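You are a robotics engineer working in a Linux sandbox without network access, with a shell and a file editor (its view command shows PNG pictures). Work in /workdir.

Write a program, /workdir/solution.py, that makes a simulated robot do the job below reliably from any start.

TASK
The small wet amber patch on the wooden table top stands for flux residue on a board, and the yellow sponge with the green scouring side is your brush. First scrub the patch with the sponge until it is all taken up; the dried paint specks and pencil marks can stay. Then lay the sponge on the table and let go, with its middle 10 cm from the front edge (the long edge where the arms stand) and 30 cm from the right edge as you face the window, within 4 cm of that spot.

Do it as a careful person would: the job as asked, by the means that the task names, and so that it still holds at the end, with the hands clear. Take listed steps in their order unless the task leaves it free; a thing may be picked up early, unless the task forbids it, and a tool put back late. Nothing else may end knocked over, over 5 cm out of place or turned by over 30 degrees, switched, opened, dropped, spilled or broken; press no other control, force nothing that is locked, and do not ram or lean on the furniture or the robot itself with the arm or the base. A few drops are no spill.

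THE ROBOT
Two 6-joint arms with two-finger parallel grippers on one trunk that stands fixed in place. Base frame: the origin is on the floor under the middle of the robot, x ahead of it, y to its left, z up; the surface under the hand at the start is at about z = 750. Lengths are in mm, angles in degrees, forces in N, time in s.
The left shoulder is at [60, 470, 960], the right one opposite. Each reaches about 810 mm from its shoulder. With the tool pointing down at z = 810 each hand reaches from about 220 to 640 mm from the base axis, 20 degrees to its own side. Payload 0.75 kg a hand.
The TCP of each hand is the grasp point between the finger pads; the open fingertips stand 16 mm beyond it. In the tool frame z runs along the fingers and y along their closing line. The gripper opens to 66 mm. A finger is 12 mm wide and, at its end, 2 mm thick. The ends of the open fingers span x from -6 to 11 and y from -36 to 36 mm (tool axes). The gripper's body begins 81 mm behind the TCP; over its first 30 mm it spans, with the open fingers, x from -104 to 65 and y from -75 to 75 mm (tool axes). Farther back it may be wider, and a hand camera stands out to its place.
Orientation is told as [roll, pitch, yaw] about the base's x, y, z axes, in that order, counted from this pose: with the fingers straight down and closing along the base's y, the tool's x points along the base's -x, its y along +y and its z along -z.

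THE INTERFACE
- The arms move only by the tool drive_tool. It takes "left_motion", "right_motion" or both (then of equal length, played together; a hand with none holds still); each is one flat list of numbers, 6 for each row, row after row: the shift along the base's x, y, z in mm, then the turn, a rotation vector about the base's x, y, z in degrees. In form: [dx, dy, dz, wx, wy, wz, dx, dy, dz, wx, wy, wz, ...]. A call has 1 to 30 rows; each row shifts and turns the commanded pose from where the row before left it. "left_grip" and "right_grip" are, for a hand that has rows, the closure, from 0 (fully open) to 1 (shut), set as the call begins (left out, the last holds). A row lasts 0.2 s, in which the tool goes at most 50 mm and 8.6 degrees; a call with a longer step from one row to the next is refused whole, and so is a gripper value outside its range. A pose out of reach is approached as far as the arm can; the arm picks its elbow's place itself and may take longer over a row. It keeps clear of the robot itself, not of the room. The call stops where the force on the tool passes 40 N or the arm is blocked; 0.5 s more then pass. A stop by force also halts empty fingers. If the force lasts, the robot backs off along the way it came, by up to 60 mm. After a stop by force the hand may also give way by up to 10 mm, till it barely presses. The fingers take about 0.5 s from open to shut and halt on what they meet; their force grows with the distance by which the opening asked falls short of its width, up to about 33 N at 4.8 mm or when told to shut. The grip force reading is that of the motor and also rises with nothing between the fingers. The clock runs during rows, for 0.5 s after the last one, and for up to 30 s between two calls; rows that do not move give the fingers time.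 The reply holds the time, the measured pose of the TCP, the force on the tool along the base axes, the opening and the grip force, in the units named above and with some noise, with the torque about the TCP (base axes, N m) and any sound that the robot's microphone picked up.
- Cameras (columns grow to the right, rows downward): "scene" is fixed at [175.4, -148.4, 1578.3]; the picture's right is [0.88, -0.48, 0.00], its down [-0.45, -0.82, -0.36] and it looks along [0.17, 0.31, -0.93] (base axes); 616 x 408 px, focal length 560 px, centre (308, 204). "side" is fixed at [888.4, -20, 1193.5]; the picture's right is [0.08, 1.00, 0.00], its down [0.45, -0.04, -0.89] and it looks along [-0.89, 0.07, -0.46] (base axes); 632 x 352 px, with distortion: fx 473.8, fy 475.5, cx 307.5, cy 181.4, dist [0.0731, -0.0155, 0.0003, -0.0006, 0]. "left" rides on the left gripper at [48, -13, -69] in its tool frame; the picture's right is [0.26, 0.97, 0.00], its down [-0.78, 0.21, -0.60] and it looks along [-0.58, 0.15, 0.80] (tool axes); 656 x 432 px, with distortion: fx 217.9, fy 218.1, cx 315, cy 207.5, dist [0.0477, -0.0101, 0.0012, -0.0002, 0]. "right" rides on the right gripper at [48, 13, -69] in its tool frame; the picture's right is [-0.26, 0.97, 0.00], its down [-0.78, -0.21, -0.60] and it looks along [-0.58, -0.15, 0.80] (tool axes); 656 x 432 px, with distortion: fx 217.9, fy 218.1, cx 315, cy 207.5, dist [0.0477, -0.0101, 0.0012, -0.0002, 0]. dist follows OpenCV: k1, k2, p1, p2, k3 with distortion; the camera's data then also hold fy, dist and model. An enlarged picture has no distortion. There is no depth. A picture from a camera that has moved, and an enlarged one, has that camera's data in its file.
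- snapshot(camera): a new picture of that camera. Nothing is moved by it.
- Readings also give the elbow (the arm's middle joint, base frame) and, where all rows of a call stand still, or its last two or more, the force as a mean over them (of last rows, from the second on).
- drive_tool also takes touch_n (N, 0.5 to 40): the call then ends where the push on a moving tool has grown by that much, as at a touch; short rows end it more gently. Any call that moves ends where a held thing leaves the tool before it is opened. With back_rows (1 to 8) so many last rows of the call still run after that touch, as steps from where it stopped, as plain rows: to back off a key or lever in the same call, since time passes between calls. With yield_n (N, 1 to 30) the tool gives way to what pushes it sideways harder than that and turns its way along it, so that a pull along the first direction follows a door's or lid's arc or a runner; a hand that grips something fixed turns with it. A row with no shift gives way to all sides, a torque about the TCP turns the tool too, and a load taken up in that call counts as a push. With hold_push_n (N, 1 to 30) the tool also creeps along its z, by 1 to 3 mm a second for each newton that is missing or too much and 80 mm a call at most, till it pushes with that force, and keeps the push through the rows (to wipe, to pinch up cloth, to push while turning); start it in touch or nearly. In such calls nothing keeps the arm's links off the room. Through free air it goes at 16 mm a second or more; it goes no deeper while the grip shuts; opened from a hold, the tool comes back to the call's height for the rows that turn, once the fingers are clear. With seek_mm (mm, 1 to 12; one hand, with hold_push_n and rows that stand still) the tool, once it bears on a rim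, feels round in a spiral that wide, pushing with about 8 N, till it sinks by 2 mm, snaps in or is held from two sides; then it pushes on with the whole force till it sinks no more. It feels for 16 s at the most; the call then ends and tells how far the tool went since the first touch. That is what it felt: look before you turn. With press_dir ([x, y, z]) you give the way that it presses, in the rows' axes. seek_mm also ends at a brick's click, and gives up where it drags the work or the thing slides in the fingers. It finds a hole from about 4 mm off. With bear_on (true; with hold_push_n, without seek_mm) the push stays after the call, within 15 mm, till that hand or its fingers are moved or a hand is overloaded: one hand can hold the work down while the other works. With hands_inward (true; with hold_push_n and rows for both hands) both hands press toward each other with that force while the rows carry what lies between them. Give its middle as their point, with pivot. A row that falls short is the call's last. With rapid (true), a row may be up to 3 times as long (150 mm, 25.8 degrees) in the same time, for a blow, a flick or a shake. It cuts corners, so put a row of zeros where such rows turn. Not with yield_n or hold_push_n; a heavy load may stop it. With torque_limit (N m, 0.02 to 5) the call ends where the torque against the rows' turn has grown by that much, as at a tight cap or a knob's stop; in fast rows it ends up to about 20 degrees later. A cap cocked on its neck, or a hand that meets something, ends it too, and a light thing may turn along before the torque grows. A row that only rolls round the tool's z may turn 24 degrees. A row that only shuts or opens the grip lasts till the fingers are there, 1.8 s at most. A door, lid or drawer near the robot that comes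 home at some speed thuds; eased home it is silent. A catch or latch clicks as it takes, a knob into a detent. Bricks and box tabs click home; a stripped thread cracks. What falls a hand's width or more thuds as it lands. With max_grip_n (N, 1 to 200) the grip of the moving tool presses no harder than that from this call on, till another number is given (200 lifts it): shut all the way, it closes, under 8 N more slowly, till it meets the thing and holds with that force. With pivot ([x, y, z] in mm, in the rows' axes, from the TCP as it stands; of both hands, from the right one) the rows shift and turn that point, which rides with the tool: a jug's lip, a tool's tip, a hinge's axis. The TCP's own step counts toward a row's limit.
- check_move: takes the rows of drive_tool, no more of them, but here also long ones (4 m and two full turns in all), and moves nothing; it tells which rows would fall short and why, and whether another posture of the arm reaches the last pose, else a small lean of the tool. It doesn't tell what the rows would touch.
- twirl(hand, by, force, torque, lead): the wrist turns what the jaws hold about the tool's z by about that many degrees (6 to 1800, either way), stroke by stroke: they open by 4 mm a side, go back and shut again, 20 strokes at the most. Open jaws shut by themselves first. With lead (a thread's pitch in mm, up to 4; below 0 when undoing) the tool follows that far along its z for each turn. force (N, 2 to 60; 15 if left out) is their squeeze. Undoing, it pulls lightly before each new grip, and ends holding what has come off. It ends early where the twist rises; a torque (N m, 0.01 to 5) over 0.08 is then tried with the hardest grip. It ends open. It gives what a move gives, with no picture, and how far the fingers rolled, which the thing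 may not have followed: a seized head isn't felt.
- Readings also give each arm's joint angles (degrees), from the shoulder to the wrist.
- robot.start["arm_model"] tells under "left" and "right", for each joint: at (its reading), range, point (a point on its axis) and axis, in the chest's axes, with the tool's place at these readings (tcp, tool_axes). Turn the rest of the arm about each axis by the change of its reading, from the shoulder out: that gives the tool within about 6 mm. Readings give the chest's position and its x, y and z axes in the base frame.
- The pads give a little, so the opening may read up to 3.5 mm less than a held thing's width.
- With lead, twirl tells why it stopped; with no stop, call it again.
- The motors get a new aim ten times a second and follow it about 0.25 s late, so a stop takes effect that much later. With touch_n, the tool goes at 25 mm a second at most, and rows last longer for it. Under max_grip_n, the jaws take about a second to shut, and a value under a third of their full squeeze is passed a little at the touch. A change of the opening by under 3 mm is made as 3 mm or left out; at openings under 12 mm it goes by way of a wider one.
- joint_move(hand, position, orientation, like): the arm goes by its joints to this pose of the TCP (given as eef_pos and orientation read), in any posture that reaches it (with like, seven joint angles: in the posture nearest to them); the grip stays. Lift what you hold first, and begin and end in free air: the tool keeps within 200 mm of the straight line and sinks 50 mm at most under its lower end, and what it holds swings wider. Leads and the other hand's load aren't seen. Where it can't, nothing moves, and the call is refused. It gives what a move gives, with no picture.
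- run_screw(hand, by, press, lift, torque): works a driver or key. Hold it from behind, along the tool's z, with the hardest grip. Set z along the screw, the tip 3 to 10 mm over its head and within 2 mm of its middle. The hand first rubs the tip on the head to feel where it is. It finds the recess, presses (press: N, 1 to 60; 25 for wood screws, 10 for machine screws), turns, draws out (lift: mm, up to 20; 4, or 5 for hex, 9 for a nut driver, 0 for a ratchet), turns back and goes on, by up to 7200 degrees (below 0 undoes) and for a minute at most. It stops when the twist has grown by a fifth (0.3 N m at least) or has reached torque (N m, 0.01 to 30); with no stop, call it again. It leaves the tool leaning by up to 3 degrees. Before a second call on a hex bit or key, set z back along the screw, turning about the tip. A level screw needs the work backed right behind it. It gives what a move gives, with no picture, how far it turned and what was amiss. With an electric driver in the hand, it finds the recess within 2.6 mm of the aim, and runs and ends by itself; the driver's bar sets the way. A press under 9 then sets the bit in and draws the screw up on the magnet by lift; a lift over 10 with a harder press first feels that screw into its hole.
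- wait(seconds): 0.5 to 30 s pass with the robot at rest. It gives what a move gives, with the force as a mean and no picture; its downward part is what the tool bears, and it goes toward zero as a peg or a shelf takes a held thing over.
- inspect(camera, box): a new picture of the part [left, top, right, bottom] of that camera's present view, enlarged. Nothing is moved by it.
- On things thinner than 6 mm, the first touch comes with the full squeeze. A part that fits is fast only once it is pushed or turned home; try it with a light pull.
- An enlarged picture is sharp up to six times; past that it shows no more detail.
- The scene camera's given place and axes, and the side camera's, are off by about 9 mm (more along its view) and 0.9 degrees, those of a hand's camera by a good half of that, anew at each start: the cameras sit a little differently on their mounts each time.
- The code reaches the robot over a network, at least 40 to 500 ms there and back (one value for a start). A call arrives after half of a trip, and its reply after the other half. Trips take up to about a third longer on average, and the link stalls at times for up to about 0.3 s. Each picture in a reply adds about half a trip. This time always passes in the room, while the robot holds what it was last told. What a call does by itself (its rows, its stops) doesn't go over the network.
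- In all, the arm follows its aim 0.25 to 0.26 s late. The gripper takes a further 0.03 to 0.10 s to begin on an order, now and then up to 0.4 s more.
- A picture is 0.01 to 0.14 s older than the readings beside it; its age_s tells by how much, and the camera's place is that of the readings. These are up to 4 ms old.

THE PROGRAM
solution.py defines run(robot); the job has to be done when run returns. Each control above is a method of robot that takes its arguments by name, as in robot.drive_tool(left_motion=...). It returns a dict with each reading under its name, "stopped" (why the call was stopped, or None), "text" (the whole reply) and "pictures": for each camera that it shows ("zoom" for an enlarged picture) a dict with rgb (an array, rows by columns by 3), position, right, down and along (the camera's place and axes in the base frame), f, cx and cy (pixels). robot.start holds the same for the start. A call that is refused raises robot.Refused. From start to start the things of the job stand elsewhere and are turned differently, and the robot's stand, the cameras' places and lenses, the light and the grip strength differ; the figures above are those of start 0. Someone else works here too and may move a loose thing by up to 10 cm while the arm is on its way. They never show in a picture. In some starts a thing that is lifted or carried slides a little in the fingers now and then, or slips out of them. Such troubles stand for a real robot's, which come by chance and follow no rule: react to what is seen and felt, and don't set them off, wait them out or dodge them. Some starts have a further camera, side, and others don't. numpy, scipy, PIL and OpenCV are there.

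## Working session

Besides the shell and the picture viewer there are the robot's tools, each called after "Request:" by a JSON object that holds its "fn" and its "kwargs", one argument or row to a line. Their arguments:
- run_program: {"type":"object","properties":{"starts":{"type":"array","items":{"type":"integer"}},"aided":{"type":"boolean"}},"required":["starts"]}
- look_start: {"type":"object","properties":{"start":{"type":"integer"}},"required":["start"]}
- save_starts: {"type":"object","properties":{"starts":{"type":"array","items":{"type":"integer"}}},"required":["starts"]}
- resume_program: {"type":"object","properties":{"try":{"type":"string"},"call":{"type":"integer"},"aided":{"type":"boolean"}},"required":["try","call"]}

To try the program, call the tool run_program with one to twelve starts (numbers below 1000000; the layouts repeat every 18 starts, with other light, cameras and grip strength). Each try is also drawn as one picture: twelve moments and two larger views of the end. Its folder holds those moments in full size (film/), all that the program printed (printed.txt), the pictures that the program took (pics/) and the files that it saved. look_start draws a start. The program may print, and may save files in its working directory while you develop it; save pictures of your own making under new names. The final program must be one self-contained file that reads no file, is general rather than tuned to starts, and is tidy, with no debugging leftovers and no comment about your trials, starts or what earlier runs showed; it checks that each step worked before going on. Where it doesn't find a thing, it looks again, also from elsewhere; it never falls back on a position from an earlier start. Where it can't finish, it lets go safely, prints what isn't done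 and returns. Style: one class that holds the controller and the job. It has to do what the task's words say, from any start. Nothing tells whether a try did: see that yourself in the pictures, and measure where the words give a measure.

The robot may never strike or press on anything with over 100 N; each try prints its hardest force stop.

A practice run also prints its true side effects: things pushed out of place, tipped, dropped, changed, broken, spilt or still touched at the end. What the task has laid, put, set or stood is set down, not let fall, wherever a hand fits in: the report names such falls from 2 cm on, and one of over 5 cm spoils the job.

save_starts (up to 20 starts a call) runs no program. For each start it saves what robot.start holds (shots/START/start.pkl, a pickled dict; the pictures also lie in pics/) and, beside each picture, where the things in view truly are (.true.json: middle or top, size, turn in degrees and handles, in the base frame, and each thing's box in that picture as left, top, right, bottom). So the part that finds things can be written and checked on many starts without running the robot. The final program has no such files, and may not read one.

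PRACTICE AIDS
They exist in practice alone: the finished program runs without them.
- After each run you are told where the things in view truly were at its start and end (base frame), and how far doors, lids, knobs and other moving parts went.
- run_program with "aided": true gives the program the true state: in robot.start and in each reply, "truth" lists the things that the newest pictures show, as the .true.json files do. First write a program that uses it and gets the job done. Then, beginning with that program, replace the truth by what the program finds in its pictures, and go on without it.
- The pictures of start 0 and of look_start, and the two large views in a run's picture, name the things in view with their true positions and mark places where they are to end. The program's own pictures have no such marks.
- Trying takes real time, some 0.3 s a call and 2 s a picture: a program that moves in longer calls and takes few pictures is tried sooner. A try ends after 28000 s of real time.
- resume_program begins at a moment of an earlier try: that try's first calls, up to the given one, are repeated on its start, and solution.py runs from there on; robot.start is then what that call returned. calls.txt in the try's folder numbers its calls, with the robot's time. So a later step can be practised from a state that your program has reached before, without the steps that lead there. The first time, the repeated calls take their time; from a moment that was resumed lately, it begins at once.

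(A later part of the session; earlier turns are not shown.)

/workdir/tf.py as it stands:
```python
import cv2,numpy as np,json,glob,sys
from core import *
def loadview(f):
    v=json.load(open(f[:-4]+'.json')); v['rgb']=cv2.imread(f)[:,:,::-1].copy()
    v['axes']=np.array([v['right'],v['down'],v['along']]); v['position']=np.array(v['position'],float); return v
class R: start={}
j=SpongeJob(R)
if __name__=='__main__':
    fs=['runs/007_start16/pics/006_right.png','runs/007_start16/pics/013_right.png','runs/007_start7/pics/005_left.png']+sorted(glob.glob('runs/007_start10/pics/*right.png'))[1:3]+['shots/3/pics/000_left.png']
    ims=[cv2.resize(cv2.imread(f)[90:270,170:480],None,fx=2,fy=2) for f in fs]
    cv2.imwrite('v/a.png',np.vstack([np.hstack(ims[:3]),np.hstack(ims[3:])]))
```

```bash
cd /workdir && wc -l core.py && cat core.py
```

```text
832 core.py
"""Scrub the amber patch off the table with the sponge, then lay the sponge on its spot.

Lengths are in mm, angles in degrees, forces in N, all in the robot's base frame.
"""
import cv2
import numpy as np
from scipy.ndimage import median_filter
from scipy.optimize import least_squares
from scipy.spatial.transform import Rotation as Rot

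TABLE_Z = 750.0
LENGTH, WIDTH, HEIGHT = 93.5, 63.5, 32.0    # the sponge
FROM_EDGES = np.array([100.0, 300.0])       # where it is to end: from the front and the right edge

SIDE = {"left": 1, "right": -1}
TOOL_DOWN = np.diag([-1.0, 1.0, -1.0])      # the tool's axes at orientation zero
FINGERTIP = np.array([0.0, 33.0, -16.0])    # inner edge of the open left finger, from a level hand's TCP
REACH = 580.0                               # from the shoulder, with the fingers straight down
HANDOVER = {"left": np.array([310.0, -10.0]),   # where that hand lays the sponge for the other one
            "right": np.array([310.0, 10.0])}
WORKSPACE = (170.0, -420.0), (640.0, 420.0)
HOVER_Z, PARK_Z = 900.0, 1000.0

GRIP_N = 9.0
GRIP_DEPTH = 20.0                           # of the fingertips under the sponge's top
LEAN = 15.0                                 # of the hand while its first finger goes down
CARRY = 34.0                                # of the TCP over the lying sponge's middle
SQUASH = 6.5                                # of the held sponge on the table: the foam's give sets the push
STROKE = 45.0                               # to either side of the patch


class SpongeJob:
    def __init__(self, robot):
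        self.robot = robot
        self.state = robot.start
        self.mount_error = {}       # hand -> where its camera truly sits, against the given place
        self.tilt = {hand: np.zeros(3) for hand in SIDE}    # what a level hand reads, in the arm's plane
        self.sponge = None          # its middle, where it last lay
        self.holder = None
        self.grip_width = None
        self.press_z = None         # TCP height at which the held sponge is pressed on the table
        self.patch = None           # its middle, for the hand that scrubs
        self.patch_in_scene = None  # its corners, for the scene camera
        self.dbg=[] #DEV

    # ---------------------------------------------------------------- moving

    def pose(self, hand):
        return (np.array(self.state[hand + "_eef_pos"], float),
                Rot.from_euler("xyz", self.state[hand + "_orientation"], degrees=True))

    @staticmethod
    def turned(yaw):
        return Rot.from_euler("z", yaw, degrees=True)

    @staticmethod
    def yaw_of(attitude):
        return attitude.as_euler("xyz", degrees=True)[2]

    @staticmethod
    def from_shoulder(hand, place):
        return np.array([place[0] - 60.0, place[1] - 470.0 * SIDE[hand], 0.0])

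    def outward(self, hand, place):
        return self.from_shoulder(hand, place) / np.linalg.norm(self.from_shoulder(hand, place))

    def beyond_reach(self, hand, place):
        return np.linalg.norm(self.from_shoulder(hand, place)) - REACH

    def nearest_hand(self, place):
        return min(SIDE, key=lambda hand: self.beyond_reach(hand, place))

    def bearing(self, hand, place):
        x, y, _ = self.from_shoulder(hand, place)
        return np.degrees(np.arctan2(y, x))

    def level(self, hand, place, yaw=0.0):
        """The orientation reading at which the fingers truly point straight down there."""
        tilt = self.turned(self.bearing(hand, place)).apply(self.tilt[hand])
        return Rot.from_rotvec(tilt) * self.turned(yaw)

    def drive(self, hand, rows, grip=None, **options):
        """One call; true if it ran to its end."""
        options[hand + "_motion"] = [float(v) for v in np.ravel(rows)]
        if grip is not None:
            options[hand + "_grip"] = grip
        self.state = self.robot.drive_tool(**options)
        if self.state["stopped"]: st(self,hand,'STOP') #DEV
        return not self.state["stopped"]

    def shift(self, hand, step, turn=(0, 0, 0), pace=30.0):
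        count = int(np.clip(np.ceil(max(np.linalg.norm(step) / pace, np.linalg.norm(turn) / 7.0)), 1, 28))
        return self.drive(hand, [np.r_[step, turn] / count] * count + [np.zeros(6)] * 2)

    def move(self, hand, place, attitude, within=5.0, tries=3, pace=30.0):
        """Go by what is still missing, as the joints' friction eats part of each step."""
        for _ in range(tries):
            here, now = self.pose(hand)
            step, turn = place - here, (attitude * now.inv()).as_rotvec(degrees=True)
            if np.linalg.norm(step * [1, 1, 0.5]) < within and np.linalg.norm(turn) < 1.0 + within / 2:
                break
            if not self.shift(hand, step, turn, pace):
                return False
        return True

    def edge_on(self, hand, place, attitude, tries=6, pace=8.0):
        """Close in on a pose only ever downward and outward; a joint that reverses makes the hand jump."""
        outward = self.outward(hand, place)
        turn = (attitude * self.pose(hand)[1].inv()).as_rotvec(degrees=True)
        for attempt in range(tries):
            step = place - self.pose(hand)[0]
            step -= outward * min(step @ outward, 0.0) + [0.0, 0.0, max(step[2], 0.0)]
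            if attempt and np.linalg.norm(step * [1, 1, 0.7]) < 1.8:
                break
            if not self.shift(hand, step, turn * (attempt == 0), pace):
                return False
        return True

    def rise(self, hand, z=HOVER_Z - 30):
        here, attitude = self.pose(hand)
        if here[2] < z - 15:
            self.move(hand, np.r_[here[:2], z], attitude, within=8.0, tries=2)

    def park(self, hand):
        self.rise(hand)
        self.move(hand, np.array([300.0, 400.0 * SIDE[hand], PARK_Z]), self.turned(0), within=25.0, tries=2, pace=40.0)

    def hover(self, hand, spot, z=HOVER_Z, yaw=0.0):
        """Bring the empty hand over the table, with the other one out of its way."""
        self.park("left" if hand == "right" else "right")
        self.rise(hand)
        spot = spot[:2] - self.outward(hand, spot)[:2] * max(self.beyond_reach(hand, spot), 0.0)
        return self.move(hand, np.r_[spot, z], self.level(hand, spot, yaw), within=8.0, tries=2, pace=40.0)

    def is_clear(self, hand, place, attitude):
        """Whether the arm can come straight down to this pose."""
        here, now = self.pose(hand)
        turn = (attitude * now.inv()).as_rotvec(degrees=True)
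        rows = [[0, 0, HOVER_Z - here[2], 0, 0, 0], [*(place[:2] - here[:2]), 0, *turn], [0, 0, place[2] - HOVER_Z, 0, 0, 0]]
        reply = self.robot.check_move(**{hand + "_motion": [float(v) for v in np.ravel(rows)]})
        return "every row is in reach" in reply["text"]

    # ---------------------------------------------------------------- camera geometry

    def look(self, camera, box=None):
        if box is None:
            view = dict(self.robot.snapshot(camera=camera)["pictures"][camera])
        else:
            view = dict(self.robot.inspect(camera=camera, box=box)["pictures"]["zoom"])
        view["axes"] = np.array([view["right"], view["down"], view["along"]], float)
        view["position"] = np.array(view["position"], float)
        if camera in SIDE:
            if camera not in self.mount_error and self.holder != camera:
                self.find_fingertips(camera, view)
            view["position"] += self.pose(camera)[1].apply(TOOL_DOWN @ self.mount_error.get(camera, np.zeros(3)))
        return view

    def search(self, sight):
        """What a look at the whole table shows: from the fixed cameras, or else from the hands."""
        for hand in SIDE:
            self.park(hand)
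        for camera in ("scene", "side"):
            found = sight(self.look(camera)) if camera in self.robot.start["pictures"] else None
            if found is not None:
                return found, camera
        for hand, side in SIDE.items():
            for spot in ((330.0, 40.0), (330.0, 220.0), (450.0, 130.0), (250.0, 100.0)):
                self.hover(hand, np.array(spot) * [1, side], PARK_Z)
                found = sight(self.look(hand))
                if found is not None:
                    return found, hand
        return None, None

    @staticmethod
    def lens(view):
        matrix = np.array([[view["f"], 0, view["cx"]], [0, view.get("fy", view["f"]), view["cy"]], [0, 0, 1.0]])
        return matrix, np.array(view.get("dist", np.zeros(5)), float)

    def slopes(self, view, pixels):
        return cv2.undistortPoints(np.array(pixels, float).reshape(-1, 1, 2), *self.lens(view)).reshape(-1, 2)

    def on_level(self, view, pixels, z):
        slopes = self.slopes(view, pixels)
        rays = np.c_[slopes, np.ones(len(slopes))] @ view["axes"]
        return view["position"] + rays * ((z - view["position"][2]) / np.minimum(rays[:, 2:], -1e-3))

    def project(self, view, points):
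        seen = (np.reshape(points, (-1, 3)) - view["position"]) @ view["axes"].T
        x, y = seen[:, :2].T / np.maximum(seen[:, 2], 1e-3)
        matrix, (k1, k2, p1, p2, k3) = self.lens(view)
        r2 = np.minimum(x * x + y * y, 4.0)
        gain = 1 + r2 * (k1 + r2 * (k2 + r2 * k3))
        bent = np.c_[x * gain + 2 * p1 * x * y + p2 * (r2 + 2 * x * x),
                     y * gain + p1 * (r2 + 2 * y * y) + 2 * p2 * x * y]
        return np.clip(bent * matrix.diagonal()[:2] + matrix[:2, 2], -1e4, 1e4)

    def plan(self, view, low, high, cell, blur):
        """The table top's red, green and blue from above (rows along x), and each cell's x and y."""
        cells = np.stack(np.meshgrid(np.arange(low[0], high[0], cell), np.arange(low[1], high[1], cell),
                                     indexing="ij"), axis=-1)
        points = np.c_[cells.reshape(-1, 2), np.full(cells.size // 2, TABLE_Z)]
        pixels = self.project(view, points).reshape(cells.shape).astype(np.float32)
        top = cv2.remap(view["rgb"], pixels, None, cv2.INTER_LINEAR).astype(np.float32)
        return (*cv2.split(cv2.GaussianBlur(top, (0, 0), blur / cell) + 4), cells)

    @staticmethod
    def square(size):
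        return np.ones((size, size), np.uint8)

    def outline(self, field):
        """The rim of the largest area where the field is positive, to a third of a pixel."""
        fine = cv2.resize(field.astype(np.float32), None, fx=3, fy=3, interpolation=cv2.INTER_CUBIC)
        mask = cv2.morphologyEx((fine > 0).astype(np.uint8), cv2.MORPH_OPEN, self.square(5))
        found = cv2.findContours(mask, cv2.RETR_EXTERNAL, cv2.CHAIN_APPROX_NONE)[0]
        if not found:
            return np.zeros((0, 2))
        return (max(found, key=cv2.contourArea)[:, 0] + 0.5) / 3 - 0.5

    @staticmethod
    def off_silhouette(view, solid, slopes):
        """By how many pixels the sight lines miss the silhouette of a convex solid."""
        seen = (solid - view["position"]) @ view["axes"].T
        flat = seen[:, :2] / np.maximum(seen[:, 2:], 1.0)
        hull = flat[cv2.convexHull((flat * 1000).astype(np.float32), returnPoints=False)[:, 0]]
        edges = np.roll(hull, -1, axis=0) - hull
        normals = edges[:, ::-1] * [1, -1] / (np.linalg.norm(edges, axis=1)[:, None] + 1e-12)
        return (slopes @ normals.T - (hull * normals).sum(1)).max(1) * view["f"]

    def find_fingertips(self, hand, view):
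        """Learn where the hand's camera sits from the open fingertips against the table."""
        place, attitude = self.pose(hand)
        tool = attitude.as_matrix() @ TOOL_DOWN
        local = dict(view, position=(view["position"] - place) @ tool, axes=view["axes"] @ tool)
        red, green, _ = cv2.split(cv2.GaussianBlur(view["rgb"].astype(np.float32), (0, 0), 0.7))
        light = np.maximum(red, green) + 2 * np.maximum(green - red - 8, 0)
        solids, rims, tips = [], [], []
        for side in (-1, 1):
            solids.append(np.array([[x, side * y, 16.0] for x in (8.3, -1.4) for y in (33.0, 34.3)]
                                   + [[x, side * y, -14.0] for x in (14.8, -7.4) for y in (33.0, 46.3)]))
            left, top = np.maximum(self.project(local, solids[-1][0])[0].astype(int) - 60, 0)
            window = light[top:top + 120, left:left + 120]
            rim = self.outline(np.percentile(window, [4, 60]).mean() - window) + [left, top]
            if len(rim) < 50:
                return
            tips.append(rim[np.argmax(rim @ [-0.6 * side, -0.8])])
            rims.append(self.slopes(view, rim[np.linalg.norm(rim - tips[-1], axis=1) < 28][::4]))

        def off_tips(error):
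            return (self.project(local, [solid[0] - error for solid in solids]) - tips).ravel()

        def off_rims(error):
            return np.concatenate([self.off_silhouette(local, solid - error, rim) for solid, rim in zip(solids, rims)])

        fit = least_squares(off_rims, least_squares(off_tips, np.zeros(3)).x, loss="soft_l1")
        print('  fingertips',hand,fit.x.round(1),np.sqrt(np.mean(fit.fun ** 2)).round(2)) #DEV
        if np.sqrt(np.mean(fit.fun ** 2)) < 0.9 and np.abs(fit.x).max() < 22:
            self.mount_error[hand] = fit.x

    # ---------------------------------------------------------------- seeing the sponge

    @staticmethod
    def scouring_pad():
        """Points round the green pad, from the sponge's middle."""
        radius, points = 7.6, []
        for quarter, corner in enumerate([(1, 1), (-1, 1), (-1, -1), (1, -1)]):
            centre = corner * (np.array([LENGTH, WIDTH]) / 2 - radius)
            for angle in np.radians(90 * quarter + np.linspace(0, 90, 6)):
                x, y = centre + radius * np.array([np.cos(angle), np.sin(angle)])
                points += [[x, y, HEIGHT / 2 - 1], [x, y, HEIGHT / 2 - 6]]
        return np.array(points)

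    def sight_sponge(self, view):
        """The pad's rough middle and yaw and the sight lines to its free rim, or None."""
        red, green, blue = cv2.split(cv2.GaussianBlur(view["rgb"].astype(np.float32), (0, 0), 0.8))
        mask = ((green > 1.2 * red + 4) & (green > 1.05 * blue + 2)).astype(np.uint8)
        _, labels, stats, _ = cv2.connectedComponentsWithStats(cv2.morphologyEx(mask, cv2.MORPH_OPEN, self.square(3)))
        for label in 1 + np.argsort(-stats[1:, cv2.CC_STAT_AREA])[:4]:
            seed = labels == label
            level = 0.2 * np.median((green - red)[seed])
            paler = cv2.connectedComponents((seed | (green - red > level) & (green > blue + 2)).astype(np.uint8))[1]
            near = cv2.dilate((paler == paler[seed][0]).astype(np.uint8), self.square(5)) > 0
            rim = self.outline(np.where(near, green - red - level, -level))
            if len(rim) < 100:
                continue
            top = self.on_level(view, rim, TABLE_Z + HEIGHT)[:, :2].astype(np.float32)
            middle, size, angle = cv2.minAreaRect(top)
            if not (0.3 < cv2.contourArea(top) / (LENGTH * WIDTH) < 2.4 and max(size) < 190 and 130 < middle[0] < 680):
< truncated lines 290-528 >
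...p.array(distances)

    # ---------------------------------------------------------------- taking the sponge

    def fetch(self, target):
        """Get the sponge into a hand that reaches the target, passing it over the table if need be."""
        hand = self.nearest_hand(target)
        for _ in range(20):
            if not self.holds():
                self.find_sponge()
                self.pick(hand if self.beyond_reach(hand, self.sponge) < -10.0 else self.nearest_hand(self.sponge))
            elif self.holder == hand or self.beyond_reach(self.holder, target) < -10.0:
                return self.holder
            else:
                self.lay(HANDOVER[self.holder])
        raise RuntimeError("the sponge could not be taken")

    def pick(self, hand):
        print('PICK',hand,self.sponge.round()) #DEV
        self.hover(hand, self.sponge)
        seen = self.measure_sponge(hand)
        if seen is None:
            self.hover(hand, self.sponge - [30.0, 0.0, 0.0], PARK_Z - 30)
            view = self.look(hand)
            standing = self.sight_standing(view)
            sighting = standing or self.sight_sponge(view)
            self.sponge = sighting and sighting[0]
            if standing and self.beyond_reach(hand, self.sponge) < 10.0:
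                self.tip_flat(hand, *standing)
            return
        self.learn_tilt(hand, seen)
        place = self.sponge = seen[0]
        attitude = self.level(hand, place, (self.yaw_of(seen[1]) + 90 + 10 * SIDE[hand]) % 180 - 90 - 10 * SIDE[hand])
        side = -1 if attitude.apply([0, 1, 0]) @ self.outward(hand, place) > 0 else 1
        if self.beyond_reach(hand, place) > 0.0:
            if self.nearest_hand(place) == hand:
                self.slide(hand, place, -self.outward(hand, place))
        elif not all(self.is_clear(hand, *self.beside(hand, place - [8.0, 0.0, 0.0], attitude, side, *stage))
                     for stage in ((12.0, 10.0, LEAN, 10.0), (-6.0, 24.0, 0.0, 0.0))):
            self.slide(hand, place, np.array([1.0, 0.0, 0.0]))
        elif self.straddle(hand, attitude, side) or not self.withdraw(hand):
            self.grip(hand)
            if self.holds():
                self.carry(hand, self.pose(hand)[0], self.yaw_of(self.pose(hand)[1]))

    def tip_flat(self, hand, place, way):
        """Nudge a sponge that has come to stand on its side back onto its yellow face."""
        print("The sponge stands on its side; laying it flat.")
        start = np.r_[place[:2], TABLE_Z + WIDTH + 5.0] - 50.0 * way
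        self.hover(hand, start)
        self.drive(hand, np.zeros((4, 6)), grip=0.95)
        if self.edge_on(hand, start, self.level(hand, start)):
            self.shift(hand, 85.0 * way, pace=6.0)
            self.sponge = place + 45.0 * way
        self.rise(hand)
        self.drive(hand, np.zeros((4, 6)), grip=0.0)

    def slide(self, hand, place, way):
        """Draw a sponge that lies too near the robot or too far from it a little into the open.

        A light touch behind its middle and a short stroke keep it from rolling over.
        """
        print('SLIDE',hand,place.round()) #DEV
        on_top = place - 13.0 * way + [0.0, 0.0, HEIGHT / 2]
        pitch = np.arcsin(np.clip((self.beyond_reach(hand, on_top) + 30.0) / 170.0, 0.0, 0.65))
        attitude = (Rot.from_rotvec(pitch * np.cross(self.outward(hand, place), [0.0, 0.0, 1.0]))
                    * self.level(hand, place, self.bearing(hand, place) if pitch > 0 else 0.0))
        on_top -= attitude.apply(FINGERTIP * [1, 0, 1])
        self.drive(hand, np.zeros((3, 6)), grip=0.6)
        if (self.move(hand, on_top + [0, 0, 40] - 4.0 * self.outward(hand, place), attitude, within=3.0)
                and self.edge_on(hand, on_top - [0, 0, 4], attitude)):
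            st(self,hand,'on top') #DEV
            self.shift(hand, 28.0 * way, pace=6.0)
            st(self,hand,'drawn') #DEV
            self.sponge = place + 20.0 * way
        self.rise(hand)
        self.drive(hand, np.zeros((3, 6)), grip=0.0)

    def beside(self, hand, place, attitude, side, gap, depth, lean, short):
        """The pose that puts one fingertip a gap off the sponge's long side, short of its middle."""
        leaning = attitude * Rot.from_euler("x", -side * lean, degrees=True)
        along = -short * (attitude.apply([1.0, 0.0, 0.0]) @ self.outward(hand, place))
        tip = place + attitude.apply([along, side * (WIDTH / 2 + gap), HEIGHT / 2 - depth])
        return tip - leaning.apply(FINGERTIP * [1, side, 1]), leaning

    def straddle(self, hand, attitude, side):
        """Get the open fingers down past the sponge's long sides.

        They clear it by less than the arm can be steered, so the hand leans, nudges
        the sponge with its lower finger and rights itself round that fingertip.
        """
        def stage(gap, depth, lean, short):
            return self.beside(hand, self.sponge, attitude, side, gap, depth, lean, short)

        for approach, where in ((self.move, (22.0, -60.0, LEAN, 20.0)), (self.edge_on, (15.0, -14.0, LEAN, 12.0))):
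            for _ in range(3):
                seen = approach(hand, *stage(*where), pace=15.0) and self.measure_sponge(hand)
                if not seen:
                    return False
                moved = np.linalg.norm(seen[0] - self.sponge)
                self.sponge, attitude = seen
                if moved < 8.0:
                    break
                if moved > 25.0 or approach == self.edge_on:
                    return False
        if not self.lies_flat(hand, seen):
            return False
        self.learn_tilt(hand, seen)
        if not (hand in self.mount_error and self.edge_on(hand, *stage(8.0, 8.5, LEAN, 6.0))
                and self.trace(hand,seen) #DEV
                and self.edge_on(hand, *stage(-2.0, 8.5, LEAN, 3.0), tries=3, pace=5.0)
                and self.trace(hand,seen) #DEV
                and self.edge_on(hand, *stage(-5.0, 10.5, 0.0, -2.0), tries=1, pace=1.5)):
            return False
        self.trace(hand,seen) #DEV
        up = attitude.apply([0.0, 0.0, 1.0])
        here, now = self.pose(hand)
        if not self.edge_on(hand, here + up * (HEIGHT - GRIP_DEPTH - (here - self.sponge) @ up), now, pace=4.0):
            return False
        for nudges_left in (3, 2, 1, 0):
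            seen = self.measure_sponge(hand)
            if seen is None:
                return False
            here, now = self.pose(hand)
            along, across, below = now.inv().apply(seen[0] - here)
            depth = HEIGHT + below
            if abs(along) > 16.0 or abs(across) > 4.5:
                return False
            if depth > GRIP_DEPTH - 3.0 and self.lies_flat(hand, seen) or not nudges_left:
                self.sponge[:2] = seen[0][:2]
                return depth > GRIP_DEPTH - 5.0
            self.shift(hand, -3.5 * up)

    def trace(self,hand,f): #DEV
        p,R=self.pose(hand); print('tips',*[(f[1].inv().apply(p+R.apply(FINGERTIP*[1,q,1])-f[0])*[1,q,-1]-[0,WIDTH/2,-HEIGHT/2])[1:].round().astype(int) for q in (1,-1)]); return True #DEV
 #DEV
    def grip(self, hand):
        self.drive(hand, np.zeros((6, 6)), grip=1.0, max_grip_n=GRIP_N)
        self.drive(hand, np.zeros((10, 6)))
        self.holder = hand
        self.grip_width = self.state[hand + "_gripper_width"]
        self.press_z = np.clip(self.pose(hand)[0][2] - SQUASH, self.sponge[2] + 4.5, self.sponge[2] + 8.5)
        st(self,hand,'gripped') #DEV

    def let_go(self, hand):
        """Open the fingers and leave the sponge; if it clings to them, take hold of it again."""
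        self.drive(hand, np.zeros((6, 6)), grip=0.0)
        self.holder = None
        self.sponge[:2] = self.pose(hand)[0][:2]
        if not self.withdraw(hand):
            self.grip(hand)

    def holds(self):
        """Whether the sponge sits well between the fingers; if it does not, they let go of it low down."""
        hand = self.holder
        if hand and not max(20.0, 0.65 * self.grip_width) < self.state[hand + "_gripper_width"] < 62.0:
            print("The sponge has slipped; taking it up anew.")
            st(self,hand,'slipped') #DEV
            here, attitude = self.pose(hand)
            if self.state[hand + "_gripper_width"] > 5.0:
                self.edge_on(hand, np.r_[here[:2], self.sponge[2] + HEIGHT / 2 + 4.0], attitude)
            self.let_go(hand)
        return self.holder is not None

    # ---------------------------------------------------------------- using it and laying it down

    def carry(self, hand, spot, yaw=0.0):
        there = self.move(hand, np.r_[spot[:2], self.sponge[2] + CARRY], self.level(hand, spot, yaw), 4.0, pace=20.0)
        st(self,hand,'carried') #DEV
        return self.holds() and there

    def scrub(self, hand, spot):
        """Rub to and fro over the spot and lift the sponge off; true if enough strokes bore on the table."""
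        if not (self.carry(hand, spot) and self.shift(hand, [0.0, 0.0, -10.0], pace=6.0)):
            return False
        stroke = [[0, way * STROKE / 3, 0, 0, 0, 0] for way in [1] * 3 + [-1] * 6 + [1] * 3]
        pressed = 0
        for _ in range(10):
            sink = np.clip(self.press_z - self.pose(hand)[0][2], -7.0, 7.0)
            done = self.drive(hand, [[0, 0, sink, 0, 0, 0]] + stroke)
            st(self,hand,'scrubbed') #DEV
            if not (self.holds() and done):
                return False
            pressed += self.pose(hand)[0][2] < self.press_z + 2.0
            if pressed == 4:
                return self.carry(hand, self.pose(hand)[0])
        return False

    def lay(self, spot):
        """Set the sponge down and leave it, with the fingers closing across the arm's plane.

        The joints' slack moves a rising hand within that plane, so it can't brush the sponge then.
        """
        hand = self.holder
        for ahead, askew in ((0, 0), (6, 0), (12, 0), (18, 0), (18, 15), (18, 30), (12, 45), (0, 70)):
            there = spot[:2] + [ahead, 0.0]
            yaw = self.bearing(hand, there) + askew * SIDE[hand]
            if self.is_clear(hand, np.r_[there, self.press_z], self.level(hand, there, yaw)):
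                break
        print('LAY',hand,spot.round(),ahead,askew) #DEV
        if not self.carry(hand, there, yaw):
            return False
        self.move(hand, np.r_[there, self.press_z + 1.0], self.level(hand, there, yaw), within=1.5, tries=7, pace=6.0)
        st(self,hand,'down') #DEV
        rest, attitude = self.pose(hand)
        if not self.holds() or rest[2] > self.press_z + 9.0:
            return False
        for _ in range(10):
            here, now = self.pose(hand)
            if here[2] > rest[2] + 1.0:
                break
            self.shift(hand, np.r_[rest[:2] - here[:2], 4.0], (attitude * now.inv()).as_rotvec(degrees=True))
        st(self,hand,'slack') #DEV
        self.let_go(hand)
        return self.holder is None

    def withdraw(self, hand):
        """Raise the open hand; if the sponge comes along, bring it back down and return false."""
        low, attitude = self.pose(hand)
        if low[2] < self.sponge[2] + HEIGHT + 6.0:
            self.move(hand, np.r_[low[:2], self.sponge[2] + HEIGHT + 14.0], attitude, within=3.0, tries=4, pace=7.0)
            view = self.look(hand)
            seen = self.measure_sponge(hand, view)
            here, now = self.pose(hand)
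            if seen:
                off = now.inv().apply(seen[0] - here)
                caught = (off[2] > 2.0 - HEIGHT or not self.lies_flat(hand, seen)) and np.all(np.abs(off[:2]) < [35, 14])
            else:
                caught = self.fills_hand(hand, view)
            if caught:
                print("The sponge clings to the fingers; setting it down again.")
                self.move(hand, low, attitude, within=2.0, tries=5, pace=7.0)
                return False
            if seen:
                self.sponge = seen[0]
        self.rise(hand)
        return True

    # ---------------------------------------------------------------- the job

    def clean(self):
        if not self.find_patch():
            print("The patch is not to be seen; looking under the sponge.")
            self.find_sponge()
            self.fetch(self.sponge)
            self.lay(np.array([300.0, self.sponge[1] - 140.0 * np.sign(self.sponge[1] + 60.0)]))
            if self.holds() or not self.find_patch():
                raise RuntimeError("the patch is nowhere to be seen")
        aside = np.zeros(2)
        for attempt in range(8):
            hand = self.fetch(self.patch)
            left = self.look_for_residue(hand) if self.scrub(hand, self.patch + aside) else None
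            if left is not None:
                if len(left) == 0:
                    return
                print("Some of the patch is left; scrubbing on.")
                aside = np.clip(left.mean(0), -15.0, 15.0)
            if attempt % 2 and self.holds():    # a fresh grip may bear better
                self.lay(HANDOVER[hand])
        raise RuntimeError("the patch could not be seen to be all gone")

    def has_stayed(self):
        """Whether the sponge is still where it was measured once both hands have left."""
        sighting, _ = self.search(self.sight_sponge)
        return sighting is not None and np.linalg.norm(sighting[0] - self.sponge) < 55.0

    def put_away(self):
        target = HANDOVER["left"]
        for attempts_left in range(7, -1, -1):
            if self.holds() and not self.lay(target):
                continue
            distances = self.survey()
            if distances is None:
                target = HANDOVER["left"]
            elif np.linalg.norm(distances - FROM_EDGES) < 24.0 and self.has_stayed():
                print("The sponge lies %.0f mm from the front edge and %.0f mm from the right edge." % tuple(distances))
                return
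            else:
                target = self.sponge[:2] + FROM_EDGES - distances
            if attempts_left:
                self.fetch(target)
        raise RuntimeError("the sponge could not be seen to lie on its spot")

    def finish(self):
        """Leave the sponge on the table and the hands clear of it."""
        for _ in range(3):
            if self.holds():
                self.lay(self.pose(self.holder)[0])
        if self.holder:
            self.drive(self.holder, np.zeros((6, 6)), grip=0.0)
            self.holder = None
        for hand in SIDE:
            self.park(hand)

    def run(self):
        undone = []
        for step, name in ((self.clean, "scrubbing the patch away"), (self.put_away, "laying the sponge on its spot")):
            try:
                step()
            except (RuntimeError, ValueError, self.robot.Refused) as trouble:
                undone.append("%s (%s)" % (name, trouble))
        self.finish()
        print("Not done: " + "; ".join(undone) if undone else "Done: the patch is gone and the sponge is on its spot.")


def run(robot):
    SpongeJob(robot).run()
```

```bash
cd /workdir && cat build.sh; echo ----; cat devcommon.py; echo ----; cat exp.py; echo ----; cat verify.py; echo ---; cat brief.py; ls runs | tail -30
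```

```text
#!/bin/bash
# dev build: keeps the debug prints; "final" strips them
cd /workdir
if [ "$1" = final ]; then grep -v '#DEV$' core.py > solution.py; else cat core.py devcommon.py $1 > solution.py; fi
python3 -c "import solution"
----

np.set_printoptions(suppress=True,linewidth=200)
def truth(j):
    o=j.robot.snapshot(camera='scene')
    t=[t for t in o.get('truth',[]) if t['name']=='sponge']
    if t: print('   TRUE',t[0]['centre'],t[0].get('corners'),t[0].get('top_z'))
def st(j,h,tag):
    s=j.state; print(tag,s['clock'],s[h+'_eef_pos'],s[h+'_orientation'],'F',s[h+'_ft_force'],'w',s[h+'_gripper_width'],s[h+'_grip_force'],s['stopped'])
def rep(j,h,tag,f):
    p,R=j.pose(h); print(tag,'sponge',f[0].round(1),f[1].as_euler('xyz',degrees=True).round(1),'rms',round(f[2],2),'free',round(f[4],2),'in hand',R.inv().apply(f[0]-p).round(1),(R.inv()*f[1]).as_euler('xyz',degrees=True).round(1))
import builtins
def print(*a,**k):
    with open('log.txt','a') as f: builtins.print(*a,file=f)
    if a and str(a[0]).startswith(('Done','Not','The')): builtins.print(*a)
----
def tr(j,h,tag):
    o=j.robot.snapshot(camera=h); t=[t for t in o.get('truth',[]) if t['name']=='sponge']
    s=j.state; p=np.array(s[h+'_eef_pos'])
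    print('%-8s t%.0f'%(tag,s['clock']),p,s[h+'_orientation'],'F',s[h+'_ft_force'],'w',s[h+'_gripper_width'],s[h+'_grip_force'],'| true',t and (t[0]['centre'],t[0]['top_z']),'dz',t and round(p[2]-t[0]['centre'][2],1),s['stopped'] or '')
def adopt(robot,h,mount):
    j=SpongeJob(robot); j.mount_error[h]=np.array(mount); j.holder=h
    j.grip_z=j.pose(h)[0][2]; j.grip_width=j.state[h+'_gripper_width']; j.learn_tilt(h,j.pose(h)); return j
import io,contextlib
def quiet(f,*a,**k):
    with contextlib.redirect_stdout(io.StringIO()): return f(*a,**k)
def spy(j,h,ref):
    drive=j.drive
    def d(hand,rows,*a,**k):
        r=drive(hand,rows,*a,**k); p,R=j.pose(h); s=quiet(j.measure_sponge,h)
        tips=lambda f:[f[1].inv().apply(p+R.apply(FINGERTIP*[1,q,1])-f[0])-[0,q*WIDTH/2,HEIGHT/2] for q in (1,-1)]
        print('cmd',np.reshape(rows,(-1,6)).sum(0).round(1),'read',*[t[1:].round(1) for t in tips(ref)],'| seen',*([t[1:].round(1) for t in tips(s)] if s else []),'sponge',s and ref[1].inv().apply(s[0]-ref[0]).round(1),s and (ref[1].inv()*s[1]).as_euler('xyz',degrees=True).round(1))
        return r
    j.drive=d
----
"""Measure each try's end from its scene pictures, corrected by the true start position; sheet of patch before/after."""
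import sys,glob,re,json,cv2,numpy as np,io,contextlib
from tf import loadview,j
START={0:(383,-31),1:(365,-96),2:(349,-73),3:(426,-70),4:(409,-106),5:(353,-151),6:(265,-157),7:(230,21),8:(284,-4),9:(371,-16),10:(410,-230),11:(330,-100),12:(385,-200),13:(399,-119),14:(404,-118),15:(318,-38),16:(336,-112),17:(351,-185)}
OFF={}
for ks,o in (((0,1),(0,0)),((2,3,4,9),(0,-50)),((5,8),(-50,0)),((6,12),(-50,-100)),((7,16),(-100,0)),((10,13),(0,-100)),((11,14,15,17),(-50,-50))):
    for k in ks: OFF[k]=np.array(o)
tiles=[]
for d in sys.argv[1:]:
    n=int(re.search(r'start(\d+)',d)[1]); L=n%18; goal=OFF[L]+(340,-20)
    fs=sorted(glob.glob(d+'/pics/*_scene.png')); a,b=loadview(fs[1]),loadview(fs[-1])
    sa,sb=j.sight_sponge(a),j.sight_sponge(b)
    end=None if sa is None or sb is None else sb[0][:2]-sa[0][:2]+START[L]
    first=''
    try:
        m=[np.array([float(x) for x in g.split()])[:2] for g in re.findall(r' sponge \[([^\]]*)\]',open(d+'/log.txt').read())[:3]]
        first='first looks off by '+str([int(np.linalg.norm(x-START[L])) for x in m])
    except FileNotFoundError: pass
    print(n,'layout',L,'goal',goal,'end',None if end is None else end.round(),'miss',None if end is None else round(float(np.linalg.norm(end-goal))),first)
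    z=sorted(glob.glob(d+'/pics/*_zoom.png'))
    if sa is None: continue
    c=OFF[L]+(417,146)+sa[0][:2]-START[L]; row=[]
    for v in (a,loadview(z[-1]) if z else b):
        r,g,bl,_=j.plan(v,c-55,c+55,0.7,0.3); row.append(np.dstack([bl,g,r])[::-1,::-1].clip(0,255).astype(np.uint8))
    if sb is not None:
        r,g,bl,_=j.plan(b,sb[0][:2]-79,sb[0][:2]+79,1.0,0.3); row.append(np.dstack([bl,g,r])[::-1,::-1].clip(0,255).astype(np.uint8))
    else: row.append(row[0]*0)
    t=np.ascontiguousarray(np.hstack(row)); cv2.putText(t,str(n),(3,14),0,.5,(0,0,255),1); tiles.append(t)
while len(tiles)%3: tiles.append(tiles[0]*0)
cv2.imwrite('v/a.png',np.vstack([np.hstack(tiles[i:i+3]) for i in range(0,len(tiles),3)]))
---
import sys,re
for f in sys.argv[1:]:
    print('#####',f); L=open(f).read().split('\n'); out=[]; tips=[]
    for i,l in enumerate(L):
        if ' sponge [' in l and 'in hand' in l:
            h=[float(x) for x in re.search(r'in hand \[([^\]]*)\]',l).group(1).split()]
            a=[float(x) for x in l[l.rindex('[')+1:-1].split()]; rms=float(re.search(r'rms (\S+)',l)[1])
            if (h[2]<-38 and rms<1 and abs(a[0])<18 and abs(a[1])<7) or (h[2]<-60 and rms<2.5 and abs(h[0])+abs(h[1])>70): continue
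            out.append('<%.0f %.0f %.0f|%.0f %.0f|%.1f>'%(*h,*a[:2],rms)); continue
        if l.startswith('tips'):
            v=[int(x) for x in re.findall(r'-?\d+',l)]; tips.append(max(v[1],v[3]))
            if len(tips)==3: out.append('d%d/%d/%d'%tuple(tips)); tips=[]
            continue
        if re.match(r'\s*(edge \d \d+ \d|patch|fingertips \w+ .* 0\.[0-5]\d*$)',l) : continue
        m=re.match(r'([\w ]+?) ([\d.]+) \[.*?, ([\d.]+)\] \[.*\] F .* w (\S+) \S+ (.*)',l)
        if m:
            if m[1] in('carried','slack','drawn') and m[5]=='None' and float(m[4])>33: continue
            out.append(f'{m[1][:2]}{float(m[3]):.0f}/{float(m[4]):.0f}'+('' if m[5]=='None' else ' !'+m[5][:70])); continue
        l=re.sub(r'\s+',' ',l.strip()).replace('. ',' ').replace('.]',']').replace('residue noise ','res ')
        if l.startswith(('The sponge lies','Done')): l=l[:4] if l[0]=='D' else ''
        out.append(('\n' if re.match('PICK|Not|The|Trace',l) else '')+l[:150])
    print(' '.join(out))
007_start10
007_start16
007_start7
008_start10
009_start10
009_start2
012_start0
012_start10
012_start7
013_start0
014_start10
015_start10
016_start0
017_start0
018_start0
019_start7
020_start0
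020_start6
020_start7
020_start8
021_start19
021_start20
021_start21
021_start22
021_start23
021_start27
021_start28
021_start29
021_start30
021_start31
```

```bash
cd /workdir && sed -n 286,532p core.py
```

```text
            middle, size, angle = cv2.minAreaRect(top)
            if not (0.3 < cv2.contourArea(top) / (LENGTH * WIDTH) < 2.4 and max(size) < 190 and 130 < middle[0] < 680):
                continue
            rows, columns = red.shape
            u, v = np.round(rim).astype(int).clip(0, [columns - 1, rows - 1]).T
            beside = cv2.dilate(red, self.square(7))[v, u]
            free = (u > 2) & (u < columns - 3) & (v > 2) & (v < rows - 3) & (beside > 0.45 * np.percentile(beside, 75))
            if free.mean() > 0.4:
                rim = rim[free]
                return (np.r_[middle, TABLE_Z + HEIGHT / 2], angle + 90 * (size[0] < size[1]),
                        self.slopes(view, rim[::max(1, len(rim) // 200)]))
        return None

    def measure_sponge(self, hand, view=None, z=None):
        """The sponge's middle and attitude in this hand's readings, or None; given z, it is taken to lie flat."""
        view = view or self.look(hand)
        sighting = self.sight_sponge(view)
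        if sighting is None:
            print('  ',hand,self.state['clock'],'no sighting') #DEV
            return None
        middle, yaw, slopes = sighting
        free = np.ones(6)
        if z is not None:
            middle[2], free[2:5] = z, 0.0
        now, pad = self.yaw_of(self.pose(hand)[1]), self.scouring_pad()
        start = self.level(hand, middle, now + (yaw - now + 90) % 180 - 90)

        def placed(x):
            return middle + (x * free)[:3], Rot.from_rotvec((x * free)[3:], degrees=True) * start

        def misfit(x):
            place, attitude = placed(x)
            return np.r_[self.off_silhouette(view, attitude.apply(pad) + place, slopes), x[2] / 15, x[3:5] / 5]

        fit = least_squares(misfit, np.zeros(6), loss="soft_l1")
        p,R=self.pose(hand); f=placed(fit.x); print('  ',hand,self.state['clock'],'sponge',f[0].round(1),f[1].as_euler('xyz',degrees=True).round(1),'rms',np.sqrt(np.mean(fit.fun ** 2)).round(2),'in hand',R.inv().apply(f[0]-p).round(1),(R.inv()*f[1]).as_euler('xyz',degrees=True).round(1)) #DEV
        if np.sqrt(np.mean(fit.fun ** 2)) > (1.2 if z is None else 3.0):
            return None
        return placed(fit.x)

    def fills_hand(self, hand, view):
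        """Whether the green pad looks as large as it would at the fingertips."""
        here, attitude = self.pose(hand)
        cells = np.mgrid[-60:61:2, -46:47:2, -16:-15].reshape(3, -1).T.astype(float)
        u, v = np.round(self.project(view, here + attitude.apply(cells))).astype(int).T
        red, green, _ = view["rgb"][v.clip(0, view["rgb"].shape[0] - 1), u.clip(0, view["rgb"].shape[1] - 1)].T
        print('fills',np.sum(green > 1.2 * red + 4) * 4.0 / (LENGTH * WIDTH)) #DEV
        return np.sum(green > 1.2 * red + 4) * 4.0 > 0.85 * LENGTH * WIDTH

    def lies_flat(self, hand, seen):
        return seen[1].apply([0, 0, 1]) @ self.level(hand, seen[0]).apply([0, 0, 1]) > np.cos(np.radians(6.0))

    def learn_tilt(self, hand, seen):
        place, attitude = seen
        tilt = (attitude * self.turned(-self.yaw_of(attitude))).as_rotvec()
        if np.linalg.norm(tilt) < np.radians(10.0):
            self.tilt[hand] = self.turned(-self.bearing(hand, place)).apply(tilt)

    def sight_standing(self, view):
        """For a sponge that stands on a long side: its middle and the way from its green face to its yellow one."""
        red, green, blue = cv2.split(cv2.GaussianBlur(view["rgb"].astype(np.float32), (0, 0), 0.8) + 4)
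        wood = (red > 1.16 * blue) & (red > green) & (red > 50)
        if not wood.any():
            return None
        yellower, redder = (field - np.median(field[wood]) for field in np.log([green / blue, red / green]))
        foam = self.outline(((yellower > 0.22) & (redder < -0.015) & (red > 0.95 * green)) - 0.5)
        if len(foam) < 100:
            return None
        top = self.on_level(view, foam, TABLE_Z + WIDTH)[:, :2].astype(np.float32)
        middle, size, angle = cv2.minAreaRect(top)
        near = cv2.polylines(np.zeros(red.shape, np.uint8), [foam.astype(np.int32)], True, 1, 9) > 0
        pad = np.argwhere(near & (green > 1.2 * red))[:, ::-1]
        if not (70 < max(size) < 130 and 15 < min(size) < 58 and len(pad) > 20 and 130 < middle[0] < 680):
            return None
        across = self.turned(angle + 90 * (size[0] > size[1])).apply([1.0, 0.0, 0.0])
        middle = np.r_[middle, TABLE_Z + HEIGHT / 2]
        return middle, across * np.sign(across @ (middle - self.on_level(view, pad, TABLE_Z + WIDTH).mean(0)))

    def find_sponge(self):
        if self.sponge is None:
            sighting, _ = self.search(lambda view: self.sight_sponge(view) or self.sight_standing(view))
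            if sighting is None:
                raise RuntimeError("the sponge is nowhere to be seen")
            self.sponge = sighting[0]

    # ---------------------------------------------------------------- seeing the patch

    def sight_patch(self, view, low=WORKSPACE[0], high=WORKSPACE[1]):
        """The corners of the box round the amber area that lies on open wood, or None."""
        cell = 1.5
        red, green, blue, cells = self.plan(view, low, high, cell, 1.5)
        colour = np.log(np.dstack([green / blue, red / green, red]))
        wood = (red > 1.16 * blue) & (red > green) & (red > 50)
        if not wood.any():
            return None
        wood &= np.all(np.abs(colour - np.median(colour[wood], axis=0)) < [0.14, 0.14, 0.7], axis=2)
        weight = cv2.GaussianBlur(wood.astype(np.float32), (0, 0), 12.0)[..., None]
        around = cv2.GaussianBlur(colour * wood[..., None], (0, 0), 12.0) / (weight + 1e-6)
        yellower, redder, lighter = cv2.split(colour - around)
        amber = ((yellower > 0.13) & (yellower < 0.6) & (redder > -0.02) & (redder < 0.06 + 0.6 * yellower)
                 & (lighter < 0.03) & (lighter > -0.55))
        mask = cv2.morphologyEx(amber.astype(np.uint8), cv2.MORPH_OPEN, self.square(3))
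        _, labels, stats, _ = cv2.connectedComponentsWithStats(cv2.morphologyEx(mask, cv2.MORPH_CLOSE, self.square(7)))
        for label in 1 + np.argsort(-stats[1:, cv2.CC_STAT_AREA]):
            area, span = stats[label, cv2.CC_STAT_AREA] * cell ** 2, stats[label, 2:4].max() * cell
            if 300 < area < 3500 and span < 90:
                blob = (labels == label).astype(np.uint8)
                ring = cv2.dilate(blob, self.square(19)) > cv2.dilate(blob, self.square(7))
                if (wood & ~amber)[ring].mean() > 0.78:
                    print('  patch',cells[blob>0].mean(0).round(),np.ptp(cells[blob>0],axis=0),area) #DEV
                    return np.array([cells[blob > 0].min(0), cells[blob > 0].max(0)])
        return None

    def find_patch(self):
        """Find the patch from afar, then fix it in the readings of the hand that will scrub it."""
        corners, camera = self.search(self.sight_patch)
        if corners is None:
            return False
        if camera == "scene":
            self.patch_in_scene = corners
        self.patch = corners.mean(0)
        hand, best = self.nearest_hand(self.patch), 0.0
        for aside, z in (((0, 0), 920.0), ((0, 0), 850.0), ((25, 0), 850.0), ((0, 40), 880.0), ((-30, -30), 900.0)):
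            self.hover(hand, self.patch + aside, z)
            close = self.sight_patch(self.look(hand), self.patch - 120, self.patch + 120)
            if close is None:
                continue
            share = min(np.prod(close[1] - close[0]) / np.prod(corners[1] - corners[0]), 1.0)
            if share > best - 0.15:
                self.patch, best = close.mean(0), share
                if share > 0.75 and z < 900:
                    break
        return True

    def residue(self, view, corners):
        """The cells within the corners that are still amber or wet; None if the view of them is not free."""
        cell, margin = 0.75, 28.0
        red, green, blue, cells = self.plan(view, corners[0] - margin, corners[1] + margin, cell, 1.0)
        inside = np.all((cells > corners[0] - 12) & (cells < corners[1] + 12), axis=2)
        if np.mean((red > 1.1 * blue) & (red > 0.95 * green) & (red > 0.6 * np.percentile(red, 90))) < 0.95:
            return None
        yellower, redder, lighter = (field - median_filter(field, size=(3, 51))     # along the wood's grain
                                     for field in np.log([green / blue, red / green, green]))
        noise = 1.5 * np.median(np.abs(yellower))
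        amber = (yellower > max(0.035, 5 * noise)) & (redder > -0.005)
        paint = cv2.dilate((np.abs(redder) > max(0.018, 4 * noise)).astype(np.uint8), self.square(5)) > 0
        film = ((lighter < -0.035) & ~paint) | (lighter > 0.07)
        film = cv2.morphologyEx(film.astype(np.uint8), cv2.MORPH_OPEN, self.square(3)) > 0
        print('  residue noise %.4f amber %d film %d maxyellow %.3f'%(noise,(amber&inside).sum(),(film&inside).sum(),yellower[inside].max())) #DEV
        if (amber & inside).sum() * cell ** 2 < 3.0 and (film & inside).sum() * cell ** 2 < 20.0:
            return np.zeros((0, 2))
        return cells[(amber | film) & inside]

    def look_for_residue(self, hand):
        """Where, from the patch's middle, something is left (no rows if nothing is); None if it can't be seen."""
        if self.patch_in_scene is not None:
            middle = self.patch_in_scene.mean(0)
            for aside in ((-30.0, 190.0), (-40.0, 300.0)):
                if not self.carry(hand, self.patch + np.array(aside) * [1, SIDE[hand]]):
                    return None
                scene = self.robot.start["pictures"]["scene"]
                size = np.array(scene["rgb"].shape[1::-1])
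                at = self.project(self.look("scene"), np.r_[middle, TABLE_Z])[0]
                corner = np.clip(at - size / 8, 0, size - size // 4).astype(int)
                left = self.residue(self.look("scene", [*corner.tolist(), *(corner + size // 4).tolist()]), self.patch_in_scene)
                if left is not None:
                    return left - middle
        for aside in ((25.0, -125.0), (-130.0, 0.0)):
            if not self.carry(hand, self.patch + np.array(aside) * [1, SIDE[hand]]):
                return None
            left = self.residue(self.look(hand), self.patch + [[-22.0], [22.0]])
            if left is not None:
                return left - self.patch
        return None

    # ---------------------------------------------------------------- seeing the table's edges

    def edge_distance(self, view, seen, axis):
        """How far the table goes on from the sponge's middle, down the x or y axis; None if no edge shows.

        Sponge and edge are in one picture, so the errors of the arm's readings all but drop out.
        """
        place, attitude = seen
        righting = self.turned(self.yaw_of(attitude)) * attitude.inv()
        view = dict(view, axes=righting.apply(view["axes"]),
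                    position=righting.apply(view["position"] - place) + [0, 0, TABLE_Z + HEIGHT / 2])
        low, high = np.full(2, -180.0), np.full(2, 180.0)
        low[axis], high[axis] = -FROM_EDGES[axis] - 220.0, 60.0
        red, green, blue, cells = (np.moveaxis(field, axis, 0) for field in self.plan(view, low, high, 1.0, 1.2))
        cells = np.roll(cells, axis, axis=2)
        warmth = np.log(red / blue)
        lit = (red > 70) & (red > green) & (cells[..., 0] > -0.5 * FROM_EDGES[axis])
        if lit.sum() < 2000:
            return None
        wood = (warmth > np.percentile(warmth[lit], 60) - 0.17) & (red > 22)
        wood = cv2.morphologyEx(wood.astype(np.uint8), cv2.MORPH_OPEN, self.square(7))
        labels = cv2.connectedComponents(wood)[1]
        table = np.isin(labels, labels[lit & (wood > 0)])
        last = table.argmax(0)
        columns = np.flatnonzero(last > 0)
        rim = cells[last[columns], columns]
        self.dbg=(np.dstack([blue,green,red]),table) #DEV
        support, distance = 60, None
        for slope in np.radians(np.arange(-7.0, 7.1, 0.5)):
            distances = -rim @ [np.cos(slope), np.sin(slope)]
            close = np.abs(distances[:, None] - distances) < 2.0
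            if close.size and close.sum(1).max() > support:
                support, distance = close.sum(1).max(), distances[close[close.sum(1).argmax()]].mean()
                sl=np.degrees(slope) #DEV
        print('  edge',axis,support,distance and round(distance,1),distance and round(sl,1)) #DEV
        return distance

    def survey(self):
        """How far the lying sponge is from the front and the right edge, or None if it is not where it lay."""
        hand = "right"
        self.find_sponge()
        for z in (HOVER_Z, HOVER_Z - 40):
            self.hover(hand, self.sponge, z)
            seen = self.measure_sponge(hand)
            self.sponge = seen and seen[0]
            if seen is None or self.beyond_reach(hand, self.sponge) > 30.0:
                return None
            self.learn_tilt(hand, seen)
        x, y, z = self.sponge
        # The camera looks back toward the robot; for the front edge from so low that it sees under the base plate.
        stands = ([(max(390.0, x + 70), y - 40, 832.0), (max(420.0, x + 90), y - 70, 848.0), (x + 60, y - 30, 900.0)],
                  [(x + 10, y - 160, 950.0), (x - 10, y - 200, 1000.0), (x + 40, y - 120, 1000.0)])
        distances = [None, None]
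        for axis in (1, 0):
            for stand in np.array(stands[axis]):
                self.hover(hand, stand, max(stand[2], HOVER_Z), 175.0)
                self.move(hand, stand, self.level(hand, stand, 175.0))
                view = self.look(hand)
                seen = self.measure_sponge(hand, view, z)
                distances[axis] = seen and self.edge_distance(view, seen, axis)
                if distances[axis] is not None:
                    break
            else:
                return None
        print('SURVEY',self.sponge.round(1),np.round(distances,1)) #DEV
        return np.array(distances)

    # ---------------------------------------------------------------- taking the sponge

    def fetch(self, target):
        """Get the sponge into a hand that reaches the target, passing it over the table if need be."""
        hand = self.nearest_hand(target)
```

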